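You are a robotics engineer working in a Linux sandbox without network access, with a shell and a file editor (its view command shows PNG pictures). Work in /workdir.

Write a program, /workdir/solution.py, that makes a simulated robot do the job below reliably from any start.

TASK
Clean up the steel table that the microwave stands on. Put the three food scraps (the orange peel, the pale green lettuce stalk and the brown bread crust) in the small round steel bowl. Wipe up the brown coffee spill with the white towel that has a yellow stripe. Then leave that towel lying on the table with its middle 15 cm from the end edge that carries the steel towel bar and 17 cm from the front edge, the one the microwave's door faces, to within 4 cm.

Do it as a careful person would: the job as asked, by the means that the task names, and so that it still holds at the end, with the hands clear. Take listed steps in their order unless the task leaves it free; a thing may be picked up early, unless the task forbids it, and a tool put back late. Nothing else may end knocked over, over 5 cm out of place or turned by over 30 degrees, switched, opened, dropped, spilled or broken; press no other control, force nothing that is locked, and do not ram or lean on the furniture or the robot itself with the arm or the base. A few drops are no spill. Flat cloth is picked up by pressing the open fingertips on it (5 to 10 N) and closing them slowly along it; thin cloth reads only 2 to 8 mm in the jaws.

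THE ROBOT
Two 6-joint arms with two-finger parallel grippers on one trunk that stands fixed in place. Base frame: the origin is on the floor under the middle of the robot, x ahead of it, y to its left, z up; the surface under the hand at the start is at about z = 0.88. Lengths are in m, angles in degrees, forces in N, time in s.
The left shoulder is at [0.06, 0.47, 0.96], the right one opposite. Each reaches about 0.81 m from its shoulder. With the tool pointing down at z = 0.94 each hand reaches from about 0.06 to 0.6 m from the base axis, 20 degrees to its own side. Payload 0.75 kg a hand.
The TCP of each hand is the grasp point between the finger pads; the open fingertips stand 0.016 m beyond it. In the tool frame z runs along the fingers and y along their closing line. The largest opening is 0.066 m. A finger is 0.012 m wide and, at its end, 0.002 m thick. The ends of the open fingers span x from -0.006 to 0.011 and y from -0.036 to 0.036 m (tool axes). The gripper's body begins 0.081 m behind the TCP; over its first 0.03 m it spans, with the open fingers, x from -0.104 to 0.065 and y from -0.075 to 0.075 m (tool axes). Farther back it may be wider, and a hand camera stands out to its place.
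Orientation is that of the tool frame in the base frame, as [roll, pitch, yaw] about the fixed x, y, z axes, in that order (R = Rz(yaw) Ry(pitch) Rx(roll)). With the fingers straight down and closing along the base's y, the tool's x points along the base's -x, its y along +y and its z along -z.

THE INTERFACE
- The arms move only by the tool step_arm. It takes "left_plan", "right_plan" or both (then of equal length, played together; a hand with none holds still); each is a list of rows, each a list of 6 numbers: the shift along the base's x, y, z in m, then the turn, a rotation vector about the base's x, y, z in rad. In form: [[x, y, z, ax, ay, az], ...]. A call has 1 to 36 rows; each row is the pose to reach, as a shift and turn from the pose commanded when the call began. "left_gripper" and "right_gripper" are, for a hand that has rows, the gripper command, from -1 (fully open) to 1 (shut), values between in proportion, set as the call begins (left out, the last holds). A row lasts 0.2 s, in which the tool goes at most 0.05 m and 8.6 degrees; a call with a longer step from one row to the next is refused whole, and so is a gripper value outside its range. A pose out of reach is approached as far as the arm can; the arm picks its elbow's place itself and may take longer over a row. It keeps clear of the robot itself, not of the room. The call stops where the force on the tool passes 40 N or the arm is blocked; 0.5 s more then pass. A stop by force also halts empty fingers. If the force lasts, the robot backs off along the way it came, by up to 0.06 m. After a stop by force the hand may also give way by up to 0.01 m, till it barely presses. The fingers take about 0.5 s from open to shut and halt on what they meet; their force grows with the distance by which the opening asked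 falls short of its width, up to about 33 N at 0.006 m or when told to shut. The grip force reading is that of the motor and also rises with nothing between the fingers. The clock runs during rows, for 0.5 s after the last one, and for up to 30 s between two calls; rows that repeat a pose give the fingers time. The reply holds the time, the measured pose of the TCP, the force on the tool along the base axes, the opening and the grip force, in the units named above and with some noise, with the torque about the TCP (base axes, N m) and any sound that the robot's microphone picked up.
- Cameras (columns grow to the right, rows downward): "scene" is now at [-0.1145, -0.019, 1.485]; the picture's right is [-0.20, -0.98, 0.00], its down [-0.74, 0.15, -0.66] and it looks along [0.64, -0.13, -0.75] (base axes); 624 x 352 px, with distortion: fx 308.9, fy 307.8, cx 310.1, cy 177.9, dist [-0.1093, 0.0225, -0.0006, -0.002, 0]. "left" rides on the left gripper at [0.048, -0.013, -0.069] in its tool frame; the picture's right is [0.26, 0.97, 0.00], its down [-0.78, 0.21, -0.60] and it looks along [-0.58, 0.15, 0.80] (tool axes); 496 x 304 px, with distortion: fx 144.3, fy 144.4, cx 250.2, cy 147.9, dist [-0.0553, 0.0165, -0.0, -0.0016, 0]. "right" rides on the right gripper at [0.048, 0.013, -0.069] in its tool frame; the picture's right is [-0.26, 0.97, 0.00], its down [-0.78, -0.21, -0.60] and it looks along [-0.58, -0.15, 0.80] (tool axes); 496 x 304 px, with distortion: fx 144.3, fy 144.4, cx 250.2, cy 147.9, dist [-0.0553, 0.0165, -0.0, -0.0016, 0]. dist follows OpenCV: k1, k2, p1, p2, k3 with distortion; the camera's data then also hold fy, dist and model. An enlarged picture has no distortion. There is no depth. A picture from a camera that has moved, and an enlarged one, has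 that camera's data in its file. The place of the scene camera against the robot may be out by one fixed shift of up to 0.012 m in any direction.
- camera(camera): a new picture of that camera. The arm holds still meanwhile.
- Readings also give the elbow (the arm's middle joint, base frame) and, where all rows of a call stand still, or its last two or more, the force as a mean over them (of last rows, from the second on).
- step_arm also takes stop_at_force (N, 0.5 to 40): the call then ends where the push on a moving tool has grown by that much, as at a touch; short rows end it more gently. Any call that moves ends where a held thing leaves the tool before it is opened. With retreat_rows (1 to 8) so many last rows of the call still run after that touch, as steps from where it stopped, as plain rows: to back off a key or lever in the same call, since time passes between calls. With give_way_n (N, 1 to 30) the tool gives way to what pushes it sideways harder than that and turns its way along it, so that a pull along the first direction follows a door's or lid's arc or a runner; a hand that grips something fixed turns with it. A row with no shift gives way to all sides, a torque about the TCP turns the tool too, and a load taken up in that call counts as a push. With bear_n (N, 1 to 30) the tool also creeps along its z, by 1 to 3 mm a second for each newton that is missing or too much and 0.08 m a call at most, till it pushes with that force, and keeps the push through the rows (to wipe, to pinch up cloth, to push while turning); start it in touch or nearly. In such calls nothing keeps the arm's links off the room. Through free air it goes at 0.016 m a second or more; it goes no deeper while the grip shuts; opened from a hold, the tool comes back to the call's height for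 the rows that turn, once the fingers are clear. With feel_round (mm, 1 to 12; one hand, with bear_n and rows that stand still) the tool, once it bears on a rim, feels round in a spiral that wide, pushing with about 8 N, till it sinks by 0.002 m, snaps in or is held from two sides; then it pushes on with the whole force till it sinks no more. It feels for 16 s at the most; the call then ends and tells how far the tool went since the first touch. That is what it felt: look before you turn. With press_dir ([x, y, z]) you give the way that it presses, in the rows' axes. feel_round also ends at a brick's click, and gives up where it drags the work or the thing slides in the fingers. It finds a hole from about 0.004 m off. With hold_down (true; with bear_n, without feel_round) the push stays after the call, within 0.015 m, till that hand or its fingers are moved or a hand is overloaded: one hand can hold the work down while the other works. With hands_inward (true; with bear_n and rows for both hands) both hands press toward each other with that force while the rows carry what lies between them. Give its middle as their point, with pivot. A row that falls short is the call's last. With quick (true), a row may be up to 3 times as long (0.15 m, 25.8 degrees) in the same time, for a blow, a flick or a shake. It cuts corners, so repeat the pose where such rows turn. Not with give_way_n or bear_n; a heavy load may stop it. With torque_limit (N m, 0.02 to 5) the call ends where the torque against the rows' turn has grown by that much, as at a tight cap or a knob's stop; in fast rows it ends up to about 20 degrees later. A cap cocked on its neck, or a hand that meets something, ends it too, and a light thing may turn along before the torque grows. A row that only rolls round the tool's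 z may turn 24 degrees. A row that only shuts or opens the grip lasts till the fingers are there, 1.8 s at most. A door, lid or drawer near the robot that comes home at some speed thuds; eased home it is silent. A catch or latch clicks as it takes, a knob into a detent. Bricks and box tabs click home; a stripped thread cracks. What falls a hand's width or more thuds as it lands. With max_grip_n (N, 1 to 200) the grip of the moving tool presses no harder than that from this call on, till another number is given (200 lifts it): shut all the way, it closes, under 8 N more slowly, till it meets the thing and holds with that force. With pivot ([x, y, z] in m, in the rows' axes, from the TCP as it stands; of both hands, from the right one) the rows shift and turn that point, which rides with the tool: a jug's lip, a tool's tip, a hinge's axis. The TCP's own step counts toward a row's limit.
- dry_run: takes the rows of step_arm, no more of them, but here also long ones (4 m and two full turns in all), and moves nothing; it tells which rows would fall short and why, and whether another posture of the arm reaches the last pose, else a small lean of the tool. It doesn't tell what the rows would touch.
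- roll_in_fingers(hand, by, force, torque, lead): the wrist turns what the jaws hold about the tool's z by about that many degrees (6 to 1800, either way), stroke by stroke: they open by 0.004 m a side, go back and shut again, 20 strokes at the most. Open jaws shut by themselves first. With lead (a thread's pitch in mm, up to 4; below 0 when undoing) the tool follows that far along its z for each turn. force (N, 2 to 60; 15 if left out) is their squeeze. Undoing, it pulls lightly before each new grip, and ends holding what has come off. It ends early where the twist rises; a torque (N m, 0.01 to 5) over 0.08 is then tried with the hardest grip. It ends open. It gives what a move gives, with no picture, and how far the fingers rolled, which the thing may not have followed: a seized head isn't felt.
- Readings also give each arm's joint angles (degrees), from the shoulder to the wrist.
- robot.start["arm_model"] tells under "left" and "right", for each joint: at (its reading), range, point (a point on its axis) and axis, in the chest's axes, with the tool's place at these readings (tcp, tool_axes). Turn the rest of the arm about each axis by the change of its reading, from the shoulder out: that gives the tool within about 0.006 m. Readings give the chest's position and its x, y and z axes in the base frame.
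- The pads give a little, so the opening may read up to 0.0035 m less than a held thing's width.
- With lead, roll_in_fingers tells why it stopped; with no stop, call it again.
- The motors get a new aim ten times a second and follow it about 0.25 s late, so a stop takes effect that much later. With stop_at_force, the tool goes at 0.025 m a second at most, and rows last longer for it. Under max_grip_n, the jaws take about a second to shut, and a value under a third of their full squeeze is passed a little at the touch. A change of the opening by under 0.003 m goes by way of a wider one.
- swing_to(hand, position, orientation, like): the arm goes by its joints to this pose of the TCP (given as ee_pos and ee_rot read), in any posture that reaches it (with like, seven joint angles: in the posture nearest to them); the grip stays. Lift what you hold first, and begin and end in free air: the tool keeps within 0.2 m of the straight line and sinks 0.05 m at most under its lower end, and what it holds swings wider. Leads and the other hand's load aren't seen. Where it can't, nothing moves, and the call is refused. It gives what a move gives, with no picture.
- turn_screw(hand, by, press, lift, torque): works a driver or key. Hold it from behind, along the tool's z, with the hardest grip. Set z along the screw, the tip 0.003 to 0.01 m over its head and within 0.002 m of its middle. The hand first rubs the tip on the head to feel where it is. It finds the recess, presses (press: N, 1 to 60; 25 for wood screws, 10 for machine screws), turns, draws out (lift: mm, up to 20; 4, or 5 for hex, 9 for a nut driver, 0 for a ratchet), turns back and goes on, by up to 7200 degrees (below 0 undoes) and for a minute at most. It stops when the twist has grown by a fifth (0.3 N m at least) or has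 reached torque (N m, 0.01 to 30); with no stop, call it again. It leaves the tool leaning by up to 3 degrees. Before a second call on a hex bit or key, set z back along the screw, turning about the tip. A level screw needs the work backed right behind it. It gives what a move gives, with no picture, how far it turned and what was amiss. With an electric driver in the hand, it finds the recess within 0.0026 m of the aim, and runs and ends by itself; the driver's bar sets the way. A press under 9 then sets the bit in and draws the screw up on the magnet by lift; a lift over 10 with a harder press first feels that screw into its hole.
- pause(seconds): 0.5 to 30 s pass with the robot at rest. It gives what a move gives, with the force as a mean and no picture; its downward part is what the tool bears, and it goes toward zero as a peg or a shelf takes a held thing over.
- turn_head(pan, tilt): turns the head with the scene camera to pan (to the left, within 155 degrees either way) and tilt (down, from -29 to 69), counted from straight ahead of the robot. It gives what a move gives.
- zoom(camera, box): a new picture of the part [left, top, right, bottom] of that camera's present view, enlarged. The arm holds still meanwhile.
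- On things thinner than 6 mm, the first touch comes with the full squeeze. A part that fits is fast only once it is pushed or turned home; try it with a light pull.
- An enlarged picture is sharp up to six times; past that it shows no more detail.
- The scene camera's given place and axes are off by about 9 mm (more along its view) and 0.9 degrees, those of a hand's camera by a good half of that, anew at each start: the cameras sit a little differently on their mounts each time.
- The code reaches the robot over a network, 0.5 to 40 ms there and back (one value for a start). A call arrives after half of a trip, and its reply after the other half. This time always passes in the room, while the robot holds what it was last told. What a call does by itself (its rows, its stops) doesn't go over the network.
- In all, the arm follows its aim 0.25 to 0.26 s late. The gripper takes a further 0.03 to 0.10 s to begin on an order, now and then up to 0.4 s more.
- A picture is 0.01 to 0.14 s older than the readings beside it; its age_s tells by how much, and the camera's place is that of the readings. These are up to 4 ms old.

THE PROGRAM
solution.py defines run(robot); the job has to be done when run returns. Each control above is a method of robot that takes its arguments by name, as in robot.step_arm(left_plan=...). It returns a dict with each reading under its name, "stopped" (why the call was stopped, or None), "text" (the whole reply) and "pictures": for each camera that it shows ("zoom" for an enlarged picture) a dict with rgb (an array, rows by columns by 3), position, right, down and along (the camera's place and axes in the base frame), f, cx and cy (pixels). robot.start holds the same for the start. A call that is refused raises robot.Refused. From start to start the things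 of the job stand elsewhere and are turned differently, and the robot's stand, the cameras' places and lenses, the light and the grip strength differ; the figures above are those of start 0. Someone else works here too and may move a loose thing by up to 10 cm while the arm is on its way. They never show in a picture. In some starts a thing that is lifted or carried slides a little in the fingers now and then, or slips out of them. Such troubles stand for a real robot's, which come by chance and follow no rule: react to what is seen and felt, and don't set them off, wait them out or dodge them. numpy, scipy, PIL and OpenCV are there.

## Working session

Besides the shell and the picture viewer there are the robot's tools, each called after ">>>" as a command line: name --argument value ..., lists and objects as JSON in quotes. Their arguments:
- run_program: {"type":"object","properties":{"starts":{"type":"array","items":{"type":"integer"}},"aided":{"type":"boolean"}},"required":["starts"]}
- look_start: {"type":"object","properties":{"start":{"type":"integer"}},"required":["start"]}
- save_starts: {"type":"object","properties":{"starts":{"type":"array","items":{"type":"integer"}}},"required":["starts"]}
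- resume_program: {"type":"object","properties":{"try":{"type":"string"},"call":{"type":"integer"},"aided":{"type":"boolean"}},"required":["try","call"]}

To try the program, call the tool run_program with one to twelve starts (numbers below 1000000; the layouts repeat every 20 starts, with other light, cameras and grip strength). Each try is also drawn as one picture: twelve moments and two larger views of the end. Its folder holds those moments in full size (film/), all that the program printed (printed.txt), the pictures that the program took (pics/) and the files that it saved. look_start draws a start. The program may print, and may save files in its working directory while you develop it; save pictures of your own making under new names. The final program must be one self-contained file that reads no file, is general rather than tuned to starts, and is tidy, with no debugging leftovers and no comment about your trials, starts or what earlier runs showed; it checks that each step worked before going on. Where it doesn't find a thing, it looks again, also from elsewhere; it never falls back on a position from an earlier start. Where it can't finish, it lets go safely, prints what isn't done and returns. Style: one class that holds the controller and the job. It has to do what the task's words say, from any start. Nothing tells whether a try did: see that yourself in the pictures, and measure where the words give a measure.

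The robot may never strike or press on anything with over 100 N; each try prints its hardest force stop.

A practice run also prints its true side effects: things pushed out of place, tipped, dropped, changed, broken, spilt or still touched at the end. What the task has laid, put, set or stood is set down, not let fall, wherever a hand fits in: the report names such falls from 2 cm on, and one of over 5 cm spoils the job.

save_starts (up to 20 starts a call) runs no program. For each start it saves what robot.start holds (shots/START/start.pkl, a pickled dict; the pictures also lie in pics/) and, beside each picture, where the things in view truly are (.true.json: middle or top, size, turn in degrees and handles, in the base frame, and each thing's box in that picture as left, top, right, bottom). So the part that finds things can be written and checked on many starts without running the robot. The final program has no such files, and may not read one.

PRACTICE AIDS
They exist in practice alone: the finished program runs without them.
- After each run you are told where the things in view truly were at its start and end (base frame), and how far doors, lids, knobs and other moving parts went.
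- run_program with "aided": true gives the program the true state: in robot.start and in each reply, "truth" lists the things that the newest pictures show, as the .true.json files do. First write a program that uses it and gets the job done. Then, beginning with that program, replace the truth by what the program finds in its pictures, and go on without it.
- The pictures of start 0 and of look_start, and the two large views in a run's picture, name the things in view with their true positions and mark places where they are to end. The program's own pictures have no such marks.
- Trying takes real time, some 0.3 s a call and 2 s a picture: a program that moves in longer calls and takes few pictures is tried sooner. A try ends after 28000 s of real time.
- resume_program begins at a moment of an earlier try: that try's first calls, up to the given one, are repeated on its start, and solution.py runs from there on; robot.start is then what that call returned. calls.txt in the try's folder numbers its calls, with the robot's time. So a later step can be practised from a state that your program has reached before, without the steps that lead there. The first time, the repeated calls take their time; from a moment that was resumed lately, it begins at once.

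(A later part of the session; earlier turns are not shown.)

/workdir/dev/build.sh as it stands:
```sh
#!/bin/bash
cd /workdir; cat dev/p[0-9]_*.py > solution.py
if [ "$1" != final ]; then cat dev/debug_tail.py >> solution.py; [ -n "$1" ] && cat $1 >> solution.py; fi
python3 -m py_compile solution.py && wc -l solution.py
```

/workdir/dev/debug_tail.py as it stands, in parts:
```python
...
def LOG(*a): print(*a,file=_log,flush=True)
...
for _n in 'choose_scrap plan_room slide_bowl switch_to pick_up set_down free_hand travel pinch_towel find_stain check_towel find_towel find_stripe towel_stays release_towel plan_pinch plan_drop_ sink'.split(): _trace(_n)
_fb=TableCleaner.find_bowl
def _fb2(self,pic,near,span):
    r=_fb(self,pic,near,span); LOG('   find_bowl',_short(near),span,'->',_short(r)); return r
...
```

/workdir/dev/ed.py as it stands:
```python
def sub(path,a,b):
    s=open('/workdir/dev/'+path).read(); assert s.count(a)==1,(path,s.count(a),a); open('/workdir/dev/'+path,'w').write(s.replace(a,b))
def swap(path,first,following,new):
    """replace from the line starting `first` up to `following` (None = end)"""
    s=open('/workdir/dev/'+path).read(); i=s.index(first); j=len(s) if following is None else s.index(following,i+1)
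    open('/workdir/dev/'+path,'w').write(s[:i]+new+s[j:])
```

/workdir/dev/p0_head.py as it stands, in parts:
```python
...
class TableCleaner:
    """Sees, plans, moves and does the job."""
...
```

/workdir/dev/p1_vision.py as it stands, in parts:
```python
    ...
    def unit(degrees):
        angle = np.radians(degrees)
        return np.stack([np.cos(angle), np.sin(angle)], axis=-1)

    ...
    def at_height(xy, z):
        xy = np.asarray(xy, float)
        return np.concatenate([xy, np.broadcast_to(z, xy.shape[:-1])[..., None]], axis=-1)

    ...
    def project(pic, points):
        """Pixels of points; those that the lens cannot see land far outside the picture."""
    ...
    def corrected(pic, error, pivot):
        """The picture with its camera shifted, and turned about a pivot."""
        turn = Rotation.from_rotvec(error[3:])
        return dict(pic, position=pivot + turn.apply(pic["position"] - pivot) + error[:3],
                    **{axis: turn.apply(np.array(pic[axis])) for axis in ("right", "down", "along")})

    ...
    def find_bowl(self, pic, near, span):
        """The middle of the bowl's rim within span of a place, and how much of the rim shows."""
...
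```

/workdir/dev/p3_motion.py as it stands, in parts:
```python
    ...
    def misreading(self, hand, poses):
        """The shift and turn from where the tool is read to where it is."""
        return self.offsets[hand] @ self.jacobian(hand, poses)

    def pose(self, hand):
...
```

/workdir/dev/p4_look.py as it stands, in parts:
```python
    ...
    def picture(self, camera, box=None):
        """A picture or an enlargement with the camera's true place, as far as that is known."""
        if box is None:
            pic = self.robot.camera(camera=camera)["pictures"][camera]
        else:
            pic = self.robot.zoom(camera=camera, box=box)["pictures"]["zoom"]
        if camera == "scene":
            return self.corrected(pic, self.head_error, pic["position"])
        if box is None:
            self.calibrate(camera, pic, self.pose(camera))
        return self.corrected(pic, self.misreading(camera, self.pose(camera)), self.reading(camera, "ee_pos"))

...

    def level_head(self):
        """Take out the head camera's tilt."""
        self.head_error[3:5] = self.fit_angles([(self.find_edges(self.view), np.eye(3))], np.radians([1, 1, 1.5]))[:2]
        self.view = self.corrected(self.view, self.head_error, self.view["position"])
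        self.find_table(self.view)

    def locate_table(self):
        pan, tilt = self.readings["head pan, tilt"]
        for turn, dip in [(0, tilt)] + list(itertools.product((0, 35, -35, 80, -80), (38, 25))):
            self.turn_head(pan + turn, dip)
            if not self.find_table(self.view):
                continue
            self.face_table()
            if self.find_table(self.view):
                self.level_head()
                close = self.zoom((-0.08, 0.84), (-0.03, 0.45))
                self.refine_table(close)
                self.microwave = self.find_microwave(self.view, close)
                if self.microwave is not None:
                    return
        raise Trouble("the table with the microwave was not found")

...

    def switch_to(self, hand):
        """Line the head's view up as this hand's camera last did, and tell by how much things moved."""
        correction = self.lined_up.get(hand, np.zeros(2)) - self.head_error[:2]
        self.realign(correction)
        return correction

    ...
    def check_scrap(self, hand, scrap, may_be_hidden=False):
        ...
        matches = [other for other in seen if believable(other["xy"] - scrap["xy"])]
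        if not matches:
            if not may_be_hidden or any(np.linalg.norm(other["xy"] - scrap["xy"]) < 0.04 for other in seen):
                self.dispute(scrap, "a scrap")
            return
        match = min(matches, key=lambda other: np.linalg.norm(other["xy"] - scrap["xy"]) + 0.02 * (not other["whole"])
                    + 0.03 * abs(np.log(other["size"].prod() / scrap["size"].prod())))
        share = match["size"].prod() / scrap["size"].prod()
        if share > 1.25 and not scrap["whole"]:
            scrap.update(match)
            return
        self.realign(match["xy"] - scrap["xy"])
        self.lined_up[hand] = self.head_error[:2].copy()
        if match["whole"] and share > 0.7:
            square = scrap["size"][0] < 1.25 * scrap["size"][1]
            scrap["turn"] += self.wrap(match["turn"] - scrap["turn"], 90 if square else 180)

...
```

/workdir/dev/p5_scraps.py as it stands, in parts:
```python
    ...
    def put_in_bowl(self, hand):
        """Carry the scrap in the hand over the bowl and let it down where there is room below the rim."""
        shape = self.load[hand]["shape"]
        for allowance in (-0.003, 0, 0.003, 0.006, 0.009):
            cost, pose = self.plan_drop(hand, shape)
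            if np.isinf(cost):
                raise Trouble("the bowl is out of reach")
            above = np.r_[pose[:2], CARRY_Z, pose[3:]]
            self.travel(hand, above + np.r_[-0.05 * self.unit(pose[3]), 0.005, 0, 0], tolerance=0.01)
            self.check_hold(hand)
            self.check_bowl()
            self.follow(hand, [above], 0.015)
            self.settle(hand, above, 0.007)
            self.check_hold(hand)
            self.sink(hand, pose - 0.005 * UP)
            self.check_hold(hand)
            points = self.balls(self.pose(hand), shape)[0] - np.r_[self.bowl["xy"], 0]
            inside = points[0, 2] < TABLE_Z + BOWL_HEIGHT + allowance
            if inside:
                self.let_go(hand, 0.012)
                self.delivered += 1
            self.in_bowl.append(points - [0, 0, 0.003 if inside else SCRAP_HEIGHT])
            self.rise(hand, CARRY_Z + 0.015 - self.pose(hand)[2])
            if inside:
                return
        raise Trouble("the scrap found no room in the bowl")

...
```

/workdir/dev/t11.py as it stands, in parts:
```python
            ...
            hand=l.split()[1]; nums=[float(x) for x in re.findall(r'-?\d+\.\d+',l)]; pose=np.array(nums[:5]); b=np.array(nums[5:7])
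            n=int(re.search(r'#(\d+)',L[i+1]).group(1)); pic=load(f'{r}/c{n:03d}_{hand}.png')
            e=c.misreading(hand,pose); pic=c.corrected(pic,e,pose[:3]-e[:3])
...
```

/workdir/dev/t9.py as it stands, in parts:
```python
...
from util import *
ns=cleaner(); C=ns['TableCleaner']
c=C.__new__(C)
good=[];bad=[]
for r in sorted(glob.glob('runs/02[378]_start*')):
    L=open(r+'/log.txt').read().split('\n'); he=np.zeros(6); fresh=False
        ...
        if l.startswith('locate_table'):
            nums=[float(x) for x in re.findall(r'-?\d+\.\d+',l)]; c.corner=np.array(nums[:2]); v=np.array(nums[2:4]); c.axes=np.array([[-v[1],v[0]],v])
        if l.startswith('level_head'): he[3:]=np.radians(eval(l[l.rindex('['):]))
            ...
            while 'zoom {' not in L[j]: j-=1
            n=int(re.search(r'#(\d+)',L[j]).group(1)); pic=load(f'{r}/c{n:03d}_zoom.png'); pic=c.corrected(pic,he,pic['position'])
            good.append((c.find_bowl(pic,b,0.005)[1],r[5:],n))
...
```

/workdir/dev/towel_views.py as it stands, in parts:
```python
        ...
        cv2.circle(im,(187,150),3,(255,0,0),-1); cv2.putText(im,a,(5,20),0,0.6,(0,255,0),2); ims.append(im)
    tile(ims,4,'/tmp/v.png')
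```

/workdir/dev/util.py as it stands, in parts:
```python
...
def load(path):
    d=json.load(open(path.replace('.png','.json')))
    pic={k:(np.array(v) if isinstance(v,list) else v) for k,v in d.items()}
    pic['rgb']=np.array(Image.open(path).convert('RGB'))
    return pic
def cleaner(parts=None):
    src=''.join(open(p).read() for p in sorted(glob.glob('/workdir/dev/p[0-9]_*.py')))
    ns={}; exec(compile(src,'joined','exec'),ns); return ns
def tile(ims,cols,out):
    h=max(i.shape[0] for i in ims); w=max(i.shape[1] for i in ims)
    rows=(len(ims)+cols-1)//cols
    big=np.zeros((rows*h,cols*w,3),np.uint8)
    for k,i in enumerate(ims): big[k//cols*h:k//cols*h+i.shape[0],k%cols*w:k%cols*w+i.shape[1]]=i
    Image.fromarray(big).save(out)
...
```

```bash
cd /workdir && sed -n 92,200p runs/028_start318/log.txt | grep -v '^  #' | cut -c1-330 | grep -E 'survey|check_scrap|calibrate|choose|truth|ABOVE|pick_up' | sed "s/, ('oil bo.*//" | head -30
```

```text
      truth [('orange', [0.322, -0.192, 0.887], 24.0), ('soup b', [0.395, 0.09, 0.906], 85.0), ('lettuc', [0.389, 0.094, 0.895], 44.0), ('bread ', [0.539, 0.063, 0.889], 55.0), ('yellow', [0.348, -0.297, 0.884], None)
      truth [('orange', [0.322, -0.192, 0.887], 24.0), ('soup b', [0.395, 0.09, 0.906], 85.0), ('lettuc', [0.389, 0.094, 0.895], 44.0), ('bread ', [0.539, 0.063, 0.889], 55.0), ('yellow', [0.348, -0.297, 0.884], None)
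      truth [('orange', [0.322, -0.192, 0.887], 24.0), ('soup b', [0.395, 0.09, 0.906], 85.0), ('lettuc', [0.389, 0.094, 0.895], 44.0), ('bread ', [0.539, 0.063, 0.889], 55.0), ('yellow', [0.348, -0.297, 0.884], None)
survey ['fn'] -> [{'xy': [0.5297, 0.0686], 'turn': 146.0192, 'size': [0.0398, 0.0383], 'whole': True}, {'xy': [0.317, -0.1761], 'turn': 22.9747, 'size': [0.0488, 0.0342], 'whole': True}] [{'xy': [0.3886, 0.0952]}, {'xy': [0.3441, -0.2797], 'turn': 178.0453, 'size': [0.18, 0.152]}, [{'xy': [0.5297, 0.0686], 'turn': 146.0192, 'siz
choose_scrap [] -> [{'xy': [0.317, -0.1761], 'turn': 22.9747, 'size': [0.0488, 0.0342], 'whole': True}, 'left', True] 
      truth [('orange', [0.322, -0.192, 0.887], 24.0), ('soup b', [0.395, 0.09, 0.906], 85.0), ('lettuc', [0.389, 0.094, 0.895], 44.0), ('bread ', [0.539, 0.063, 0.889], 55.0), ('yellow', [0.348, -0.297, 0.884], None)]
calibrate ['left', 'pic', [0.2855, -0.089, 1.0204, -67.7543, 29.2484]] -> None {'left': [0.0, -1.5, 3.2, 2.7], 'right': [-0.2, 2.8, -1.3, 2.4]}
      truth [('orange', [0.322, -0.192, 0.887], 24.0), ('soup b', [0.395, 0.09, 0.906], 85.0), ('lettuc', [0.389, 0.094, 0.895], 44.0), ('bread ', [0.539, 0.063, 0.889], 55.0), ('yellow', [0.348, -0.297, 0.884], None)]
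check_scrap TROUBLE a scrap is no longer where it was
pick_up TROUBLE a scrap is no longer where it was
      truth [('orange', [0.322, -0.192, 0.887], 24.0), ('soup b', [0.395, 0.09, 0.906], 85.0), ('lettuc', [0.389, 0.094, 0.895], 44.0), ('bread ', [0.539, 0.063, 0.889], 55.0), ('yellow', [0.348, -0.297, 0.884], None)
      truth [('orange', [0.322, -0.192, 0.887], 24.0), ('soup b', [0.395, 0.09, 0.906], 85.0), ('lettuc', [0.389, 0.094, 0.895], 44.0), ('bread ', [0.539, 0.063, 0.889], 55.0), ('yellow', [0.348, -0.297, 0.884], None)
      truth [('orange', [0.322, -0.192, 0.887], 24.0), ('soup b', [0.395, 0.09, 0.906], 85.0), ('lettuc', [0.389, 0.094, 0.895], 44.0), ('bread ', [0.539, 0.063, 0.889], 55.0), ('yellow', [0.348, -0.297, 0.884], None)
survey ['fn'] -> [{'xy': [0.5354, 0.0666], 'turn': 146.0208, 'size': [0.0394, 0.0382], 'whole': True}, {'xy': [0.3225, -0.178], 'turn': 22.9756, 'size': [0.0488, 0.0342], 'whole': True}] [{'xy': [0.3941, 0.0934]}, {'xy': [0.3497, -0.2816], 'turn': 178.0142, 'size': [0.18, 0.152]}, [{'xy': [0.5354, 0.0666], 'turn': 146.0208, 'siz
choose_scrap [] -> [{'xy': [0.3225, -0.178], 'turn': 22.9756, 'size': [0.0488, 0.0342], 'whole': True}, 'left', True] 
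      truth [('orange', [0.322, -0.192, 0.887], 24.0), ('soup b', [0.395, 0.09, 0.906], 85.0), ('lettuc', [0.389, 0.094, 0.895], 44.0), ('bread ', [0.539, 0.063, 0.889], 55.0), ('yellow', [0.348, -0.297, 0.884], None)]
calibrate ['left', 'pic', [0.2845, -0.0895, 1.0221, -67.7139, 29.482]] -> None {'left': [0.2, -1.5, 3.2, 2.8], 'right': [-0.2, 2.8, -1.3, 2.4]}
      truth [('orange', [0.322, -0.192, 0.887], 24.0), ('soup b', [0.395, 0.09, 0.906], 85.0), ('lettuc', [0.389, 0.094, 0.895], 44.0), ('bread ', [0.539, 0.063, 0.889], 55.0), ('yellow', [0.348, -0.297, 0.884], None)]
check_scrap ['left', {'xy': [0.3001, -0.1896], 'turn': 23.6169, 'size': [0.0488, 0.0342], 'whole': True}] -> None [-0.0224, -0.0117]
      truth [('orange', [0.322, -0.192, 0.887], 24.0), ('soup b', [0.395, 0.09, 0.906], 85.0), ('lettuc', [0.389, 0.094, 0.895], 44.0), ('bread ', [0.539, 0.063, 0.889], 55.0), ('yellow', [0.348, -0.297, 0.884], None)]
calibrate ['left', 'pic', [0.2821, -0.1474, 0.9602, -66.6085, 43.5385]] -> None {'left': [0.1, -1.5, 3.2, 2.7], 'right': [-0.2, 2.8, -1.3, 2.4]}
      truth [('orange', [0.322, -0.192, 0.887], 24.0), ('soup b', [0.395, 0.09, 0.906], 85.0), ('lettuc', [0.389, 0.094, 0.895], 44.0), ('bread ', [0.539, 0.063, 0.889], 55.0), ('yellow', [0.348, -0.297, 0.884], None)]
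check_scrap ['left', {'xy': [0.2969, -0.1875], 'turn': 24.0973, 'size': [0.0488, 0.0342], 'whole': True}] -> None [-0.0256, -0.0096]
      truth [('orange', [0.322, -0.192, 0.887], 24.0), ('soup b', [0.395, 0.09, 0.906], 85.0), ('lettuc', [0.389, 0.094, 0.895], 44.0), ('bread ', [0.539, 0.063, 0.889], 55.0), ('yellow', [0.348, -0.297, 0.884], None)]
calibrate ['left', 'pic', [0.2934, -0.1799, 0.9397, -65.9239, 45.2156]] -> None {'left': [0.1, -1.5, 3.2, 2.7], 'right': [-0.2, 2.8, -1.3, 2.4]}
      truth [('orange', [0.322, -0.192, 0.887], 24.0), ('soup b', [0.395, 0.09, 0.906], 85.0), ('lettuc', [0.389, 0.094, 0.895], 44.0), ('bread ', [0.539, 0.063, 0.889], 55.0), ('yellow', [0.348, -0.297, 0.884], None)]
check_scrap ['left', {'xy': [0.298, -0.1893], 'turn': 24.4029, 'size': [0.0488, 0.0342], 'whole': True}] -> None [-0.0245, -0.0113]
pick_up ['left', {'xy': [0.298, -0.1893], 'turn': 24.4029, 'size': [0.0488, 0.0342], 'whole': True}] -> None 
      truth [('orange', [0.372, 0.1, 0.96], 39.0), ('soup b', [0.395, 0.09, 0.906], 85.0), ('lettuc', [0.389, 0.094, 0.895], 44.0), ('bread ', [0.539, 0.063, 0.889], 55.0), ('yellow', [0.348, -0.297, 0.884], None), ('hot sa', [0.5, 0.53, 0.984], -90.0)]
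      truth [('orange', [0.356, 0.088, 0.96], 37.0), ('soup b', [0.395, 0.09, 0.906], 85.0), ('lettuc', [0.389, 0.094, 0.895], 44.0), ('bread ', [0.539, 0.063, 0.889], 55.0), ('yellow', [0.348, -0.297, 0.884], None)]
```

```bash
cd /workdir && cat dev/drops.sh; ls dev; cat dev/util.py; grep -A3 ABOVE runs/028_start318/log.txt | cut -c1-260
```

```text
#!/bin/bash
# summary of each go at the bowl
grep -E "find_bowl .* 0.022 |^ABOVE|^put_in_bowl|^sink|^pick_up \[" /workdir/runs/$1/log.txt | awk '/^pick_up/{print; on=1; next} on{print} /^put_in_bowl/{on=0}' | sed -E "s/, 'size.*//; s/'xy': //; s/ -> None//; s/   find_bowl \[[-0-9., ]*\] 0.022 -> /  fb /" | cut -c1-130
an2.py
an3.py
an_play.py
base.py
brief.sh
build.sh
col.py
debug_tail.py
drops.sh
ed.py
ends.py
grid.py
log.sh
montage.py
old1
p0_head.py
p1_vision.py
p2_plan.py
p3_motion.py
p4_look.py
p5_scraps.py
p6_towel.py
p7_job.py
pinches.sh
pnp.py
rect.py
t10.py
t11.py
t12.py
t13.py
t2.py
t3.py
t4.py
t5.py
t6.py
t7.py
t8.py
t9.py
test_bowl.py
test_hand.py
test_plan.py
test_scene.py
towel_err.py
towel_views.py
truth.py
util.py
vp.py
vp2.py
vp3.py
x_cal.py
x_pinch.py
x_play.py
x_scraps.py
x_snag.py
import json,numpy as np,cv2,pickle,glob,os
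from PIL import Image
def load(path):
    d=json.load(open(path.replace('.png','.json')))
    pic={k:(np.array(v) if isinstance(v,list) else v) for k,v in d.items()}
    pic['rgb']=np.array(Image.open(path).convert('RGB'))
    return pic
def cleaner(parts=None):
    src=''.join(open(p).read() for p in sorted(glob.glob('/workdir/dev/p[0-9]_*.py')))
    ns={}; exec(compile(src,'joined','exec'),ns); return ns
def tile(ims,cols,out):
    h=max(i.shape[0] for i in ims); w=max(i.shape[1] for i in ims)
    rows=(len(ims)+cols-1)//cols
    big=np.zeros((rows*h,cols*w,3),np.uint8)
    for k,i in enumerate(ims): big[k//cols*h:k//cols*h+i.shape[0],k%cols*w:k%cols*w+i.shape[1]]=i
    Image.fromarray(big).save(out)
def rep(c,T,scraps):
    out=[]
    for x in scraps:
        n=min(['orange peel','lettuce stalk','bread crust'],key=lambda n:np.linalg.norm(x['xy']-T[n]['centre'][:2]))
        e=(x['xy']-T[n]['centre'][:2])*1e3
        out.append(f"{n[:3] if np.linalg.norm(e)<45 else 'FALSE'} e({e[0]:.0f},{e[1]:.0f}) a{c.wrap(x['turn']-T[n]['yaw'],90):.0f} s{x['size'][0]*1e3:.0f}x{x['size'][1]*1e3:.0f} h{x.get('hue',0):.2f} p{x.get('pallor',0):.2f} f{x.get('filled',0):.2f}{'' if x['whole'] else ' cut'}")
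    return ' | '.join(out)
ABOVE right [0.3721, 0.0859, 0.9656, 45.1844, 34.6971] [0.3946, 0.0952]
  #37 camera {'camera': 'right'}
      truth [('orange', [0.322, -0.192, 0.887], 24.0), ('soup b', [0.4, 0.09, 0.906], 85.0), ('lettuc', [0.385, 0.089, 0.968], 47.0), ('bread ', [0.539, 0.063, 0.889], 55.0), ('yellow', [0.348, -0.297, 0.884], None), ('oil bo', [0.43, 0.63, 1.083], -90.0), ('o
  #38 t59.0 r n5 d[1. 1. 0.] {'bear_n': 3} [0.3778, 0.0807, 0.96] [-174.4, 35.0, -129.3] F [8.9, 21.3, 3.7] w 0.0224 15.3  
--
ABOVE left [0.3864, 0.0836, 0.9776, -35.9508, 11.2687] [0.3704, 0.087]
  #170 camera {'camera': 'left'}
      truth [('orange', [0.408, 0.079, 0.958], 58.0), ('soup b', [0.395, 0.09, 0.906], 85.0), ('lettuc', [0.389, 0.094, 0.895], 44.0), ('bread ', [0.539, 0.063, 0.889], 55.0), ('yellow', [0.348, -0.297, 0.884], None)]
  #171 t277.6 l n5 d[-1.  3.  0.] {'bear_n': 3} [0.3964, 0.0767, 0.9729] [-179.5, 15.1, 146.4] F [2.7, -3.3, 6.7] w 0.0479 13.7  
--
ABOVE left [0.2919, 0.0994, 0.9778, -101.8424, 27.9218] [0.2946, 0.122]
  #221 camera {'camera': 'left'}
      truth [('orange', [0.322, 0.126, 0.904], 61.0), ('soup b', [0.307, 0.132, 0.906], 94.0), ('lettuc', [0.3, 0.137, 0.895], 54.0), ('bread ', [0.3, 0.088, 0.962], -17.0), ('yellow', [0.348, -0.297, 0.884], None)]
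  #222 t376.1 l n5 d[0. 0. 0.] {'bear_n': 3} [0.3052, 0.092, 0.9731] [176.4, 28.5, 79.7] F [2.2, -1.4, 7.8] w 0.0391 13.5  
```

```bash
cd /workdir && cat > dev/t14.py <<'E'
import sys,re; sys.path.insert(0,'dev')
from util import *
ns=cleaner(); C=ns['TableCleaner']
c=C.__new__(C); c.shoulder={'left':np.array([0.06,0.47,0.96]),'right':np.array([0.06,-0.47,0.96])}
rows=[]; ims=[]
for r in sorted(glob.glob('runs/02[378]_start*')+glob.glob('runs/03*_start*')):
    if not os.path.exists(r+'/log.txt'): continue
    L=open(r+'/log.txt').read().split('\n')
    for i,l in enumerate(L):
        if l.startswith('locate_table'):
            nums=[float(x) for x in re.findall(r'-?\d+\.\d+',l)]; c.corner=np.array(nums[:2]); v=np.array(nums[2:4]); c.axes=np.array([[-v[1],v[0]],v])
        if l.startswith('calibrate'):
            o=eval(l[l.index('{'):]); c.offsets={h:np.radians([o[h][0],0,0,*o[h][1:]]) for h in o}
        if l.startswith('ABOVE'):
            hand=l.split()[1]; pose,b=[np.array(eval(x)) for x in re.findall(r'\[[^\]]*\]',l)]
            n=int(re.search(r'#(\d+)',L[i+1]).group(1)); pic=load(f'{r}/c{n:03d}_{hand}.png')
            e=c.misreading(hand,pose); pic=c.corrected(pic,e,pose[:3]-e[:3])
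            p,s=c.find_bowl(pic,b,0.04)
            m=re.search(r"'soup b', \[([-0-9.]+), ([-0-9.]+)",L[i+2]); tb=np.array([float(m.group(1)),float(m.group(2))]) if m else b*np.nan
            rows.append((r[5:],n,hand[0],s,(p-b)*1e3,(tb-b)*1e3,pose[4]))
            im=pic['rgb'].copy()
            for ctr,col in((b,(255,0,0)),(p,(0,255,0))):
                for q in c.project(pic,c.at_height(ctr+0.069*c.unit(np.arange(0,360,6)),0.931)): cv2.circle(im,tuple(int(x) for x in q),1,col,-1)
            cv2.putText(im,f'{r[9:]} {n} s{s:.2f} d{np.linalg.norm(p-b)*1e3:.0f}',(5,20),0,0.6,(255,0,255),2); ims.append(im)
S=np.array([x[3] for x in rows]); D=np.array([np.linalg.norm(x[4]) for x in rows])
print(len(rows),'score',np.percentile(S,[0,5,20,50,80]).round(2),'dist',np.percentile(D,[20,50,80,90,95,100]).round(0))
for k in np.argsort(-D)[:16]:
    x=rows[k]; print(x[0],x[1],x[2],round(x[3],2),x[4].round(),'true',x[5].round(),round(x[6]))
tile([ims[k] for k in np.argsort(-D)[:12]],3,'/tmp/v.png')
E
python3 dev/t14.py
```

```text
111 score [0.06 0.21 0.26 0.35 0.49] dist [ 4.  8. 14. 18. 30. 38.]
023_start1 77 r 0.1 [  2. -38.] true [60. 12.] 28
023_start138 150 l 0.11 [ 12. -36.] true [81. 14.] 28
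027_start216 78 r 0.25 [  8. -36.] true [10. -1.] 20
028_start308 45 r 0.21 [ -2. -36.] true [2. 0.] 11
027_start202 46 r 0.28 [ 16. -32.] true [-3.  3.] 20
027_start216 41 l 0.25 [12. 28.] true [-10.   0.] 10
028_start300 185 l 0.27 [ 2. 30.] true [ 9. -9.] 50
028_start304 137 l 0.26 [-22.  18.] true [-13.  -7.] 21
028_start308 146 r 0.25 [ -6. -24.] true [-25.  10.] 10
023_start178 35 r 0.26 [-18. -16.] true [ -2. -14.] 36
028_start306 79 r 0.28 [-20.   0.] true [ 4. -7.] 51
023_start12 109 r 0.34 [ 0. 18.] true [-9.  4.] 35
023_start138 204 l 0.28 [-14.  10.] true [8. 7.] 0
028_start318 221 l 0.29 [-6. 16.] true [12. 10.] 28
023_start7 123 l 0.27 [-12.  12.] true [ 1. -6.] 40
023_start7 254 l 0.32 [-8. 14.] true [-2. -2.] 46
```

View /tmp/v.png

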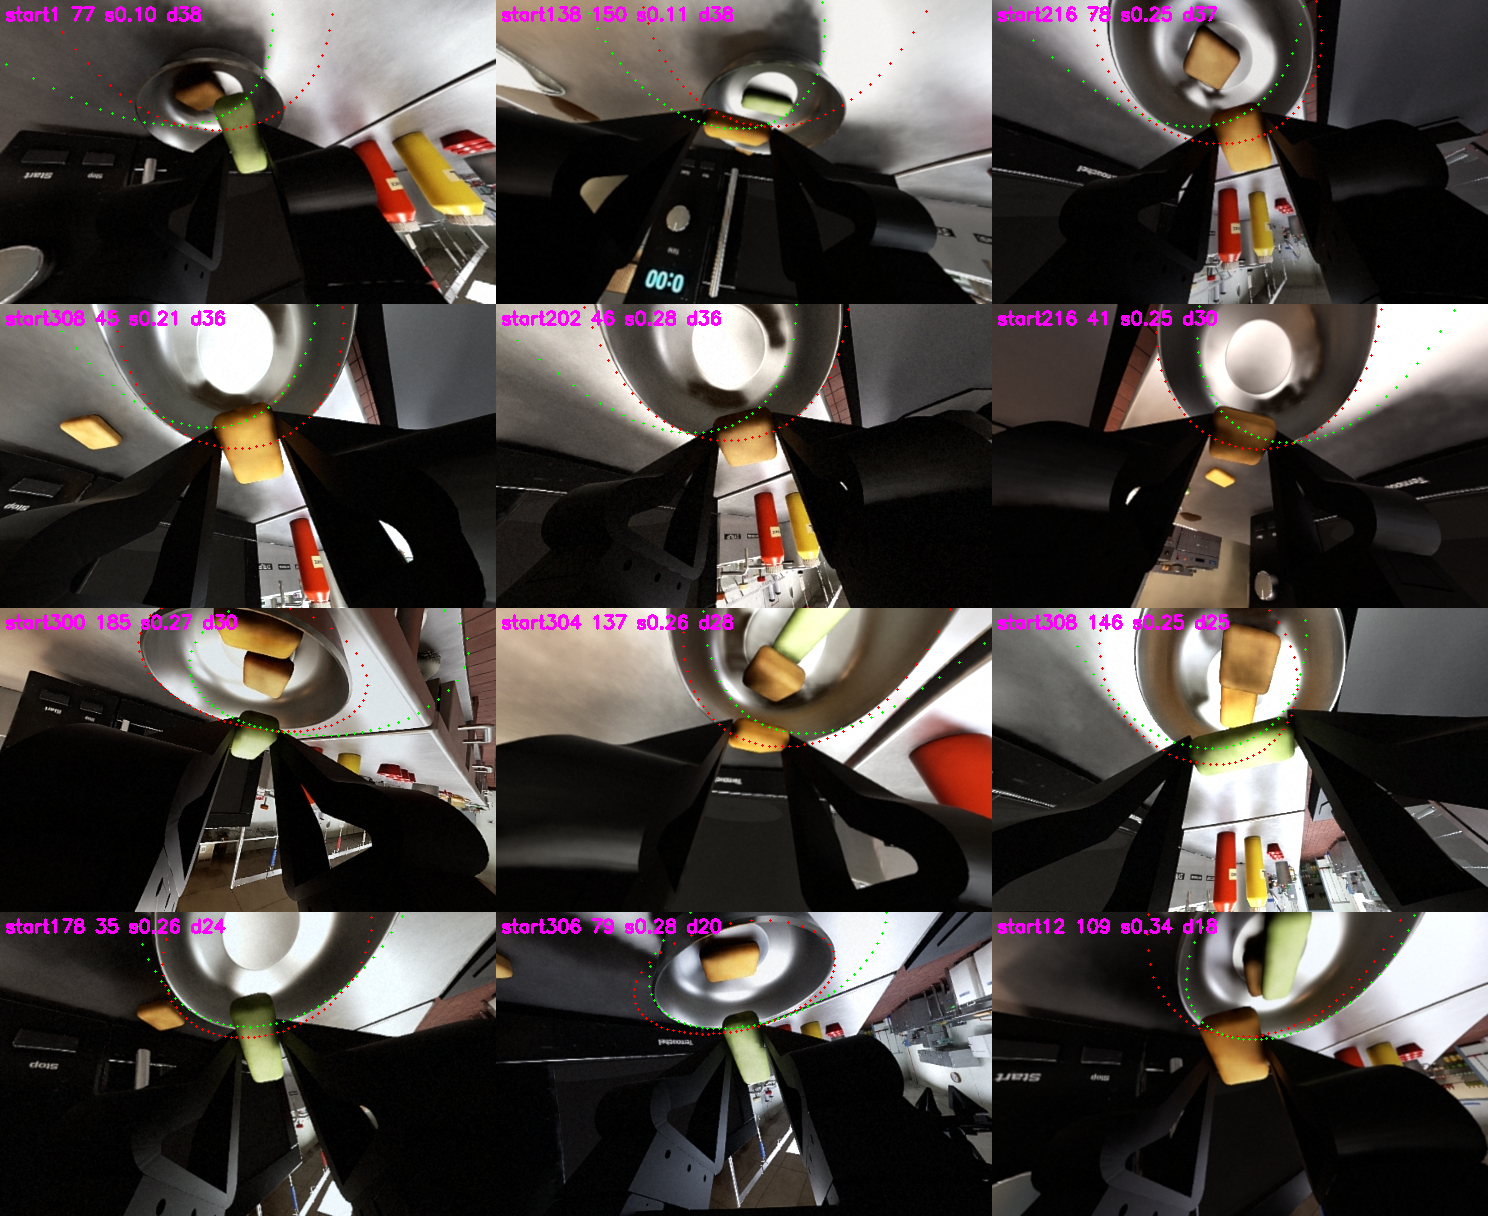

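```bash
cd /workdir && cat > dev/t15.py <<'E'
import sys,re; sys.path.insert(0,'dev')
from util import *
ns=cleaner(); C=ns['TableCleaner']
c=C.__new__(C)
rows=[]
for r in sorted(glob.glob('runs/02[2378]_start*')+glob.glob('runs/03*_start*')):
    if not os.path.exists(r+'/log.txt'): continue
    L=open(r+'/log.txt').read().split('\n'); he=np.zeros(6); fresh=False; tb=None
    for i,l in enumerate(L):
        if l.startswith('locate_table'):
            nums=[float(x) for x in re.findall(r'-?\d+\.\d+',l)]; c.corner=np.array(nums[:2]); v=np.array(nums[2:4]); c.axes=np.array([[-v[1],v[0]],v])
        if l.startswith('level_head'): he[3:]=np.radians(eval(l[l.rindex('['):]))
        if l.startswith('check_scrap') and 'TROUBLE' not in l: he[:2]=eval(l[l.rindex('['):])
        if l.startswith('switch_to'): he[:2]+=eval(l[l.rindex('['):])
        m=re.search(r"'soup b', \[([-0-9.]+), ([-0-9.]+)",l)
        if m: tb=np.array([float(m.group(1)),float(m.group(2))])
        if l.startswith('survey'): fresh=True; t0=tb
        m=re.search(r'find_bowl \[([-0-9.]+), ([-0-9.]+)\] (0.12|0.022|0.005) ',l)
        if m:
            if fresh: b=np.array([float(m.group(1)),float(m.group(2))]); fresh=False
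            j=i
            while 'zoom {' not in L[j]: j-=1
            n=int(re.search(r'#(\d+)',L[j]).group(1)); pic=load(f'{r}/c{n:03d}_zoom.png'); pic=c.corrected(pic,he,pic['position'])
            s=c.find_bowl(pic,b,0.005)[1]; p,g=c.find_bowl(pic,b,0.115)
            rows.append((r[5:],n,np.linalg.norm(tb-t0),s,g,np.linalg.norm(p-b),np.linalg.norm(p-b-(tb-t0))))
print(len(rows))
for x in rows:
    if x[2]>0.012 or x[3]<0.25 or x[5]>0.012: print(x[0],x[1],'moved %.0f local %.2f best %.2f at %.0f (err %.0f)'%(x[2]*1e3,x[3],x[4],x[5]*1e3,x[6]*1e3))
E
python3 dev/t15.py
```

```text
166
023_start1 73 moved 0 local 0.36 best 0.41 at 66 (err 66)
023_start1 75 moved 0 local 0.39 best 0.46 at 69 (err 69)
023_start138 108 moved 0 local 0.34 best 0.36 at 62 (err 62)
023_start138 110 moved 0 local 0.14 best 0.28 at 62 (err 62)
023_start138 112 moved 0 local 0.25 best 0.33 at 65 (err 65)
023_start138 114 moved 0 local 0.17 best 0.43 at 60 (err 60)
023_start138 146 moved 0 local 0.36 best 0.39 at 61 (err 61)
023_start138 148 moved 0 local 0.28 best 0.33 at 64 (err 64)
027_start219 119 moved 0 local 0.20 best 0.38 at 68 (err 68)
027_start219 159 moved 0 local 0.22 best 0.37 at 66 (err 66)
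028_start301 73 moved 0 local 0.28 best 0.42 at 66 (err 66)
028_start301 75 moved 0 local 0.34 best 0.41 at 69 (err 69)
028_start301 77 moved 0 local 0.28 best 0.41 at 68 (err 68)
028_start301 79 moved 0 local 0.33 best 0.43 at 71 (err 71)
028_start301 120 moved 0 local 0.31 best 0.38 at 67 (err 67)
028_start301 124 moved 0 local 0.28 best 0.42 at 70 (err 70)
028_start301 128 moved 0 local 0.28 best 0.41 at 68 (err 68)
028_start301 165 moved 0 local 0.27 best 0.43 at 68 (err 68)
028_start301 169 moved 0 local 0.28 best 0.41 at 70 (err 70)
028_start301 171 moved 0 local 0.33 best 0.41 at 71 (err 71)
028_start301 173 moved 0 local 0.33 best 0.41 at 68 (err 68)
028_start305 193 moved 0 local 0.28 best 0.41 at 90 (err 90)
028_start305 208 moved 4 local 0.23 best 0.44 at 90 (err 86)
028_start305 210 moved 4 local 0.30 best 0.42 at 96 (err 92)
028_start305 212 moved 4 local 0.29 best 0.46 at 90 (err 86)
028_start305 223 moved 0 local 0.47 best 0.48 at 58 (err 58)
028_start305 262 moved 0 local 0.48 best 0.48 at 58 (err 58)
028_start305 274 moved 0 local 0.44 best 0.49 at 57 (err 57)
028_start305 286 moved 0 local 0.44 best 0.49 at 58 (err 58)
028_start305 298 moved 0 local 0.46 best 0.49 at 58 (err 58)
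028_start305 310 moved 1 local 0.44 best 0.48 at 58 (err 57)
028_start305 358 moved 0 local 0.43 best 0.48 at 57 (err 57)
028_start305 371 moved 0 local 0.45 best 0.47 at 58 (err 58)
028_start305 383 moved 0 local 0.44 best 0.48 at 58 (err 58)
028_start305 395 moved 0 local 0.43 best 0.49 at 58 (err 58)
028_start305 407 moved 1 local 0.43 best 0.48 at 58 (err 58)
028_start305 473 moved 0 local 0.37 best 0.38 at 58 (err 58)
028_start318 84 moved 0 local 0.32 best 0.33 at 22 (err 22)
028_start318 86 moved 0 local 0.31 best 0.37 at 56 (err 56)
028_start318 88 moved 0 local 0.32 best 0.35 at 22 (err 22)
028_start318 90 moved 0 local 0.32 best 0.35 at 55 (err 55)
028_start318 92 moved 0 local 0.33 best 0.35 at 22 (err 22)
028_start318 124 moved 0 local 0.30 best 0.32 at 22 (err 22)
028_start318 128 moved 0 local 0.30 best 0.31 at 59 (err 59)
028_start318 132 moved 0 local 0.31 best 0.32 at 59 (err 59)
028_start318 164 moved 0 local 0.31 best 0.34 at 21 (err 21)
```

```bash
cd /workdir && python3 - <<'E'
import sys; sys.path.insert(0,'dev')
from ed import *
sub('p4_look.py','if share > 1.25 and not scrap["whole"]:','if share > (1.6 if scrap["whole"] else 1.25):')
sub('p5_scraps.py','(-0.003, 0, 0.003, 0.006, 0.009)','(-0.003, 0, 0.003, 0.005, 0.006)')
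s=open('dev/debug_tail.py').read()
if '_SHARE' not in s:
    s=s.replace("_fb=TableCleaner.find_bowl\n","""_ls=TableCleaner.loose_scraps
def _ls2(self,pic):
    r=_ls(self,pic); LOG('   seen',[(x['xy'].round(3).tolist(),(x['size']*1e3).round().astype(int).tolist(),int(x['whole'])) for x in r]); return r  # _SHARE
TableCleaner.loose_scraps=_ls2
_fb=TableCleaner.find_bowl
""")
    open('dev/debug_tail.py','w').write(s)
E
sed -i 's/0.022/0.005/g' dev/drops.sh; dev/build.sh
```

```text
1520 solution.py
```

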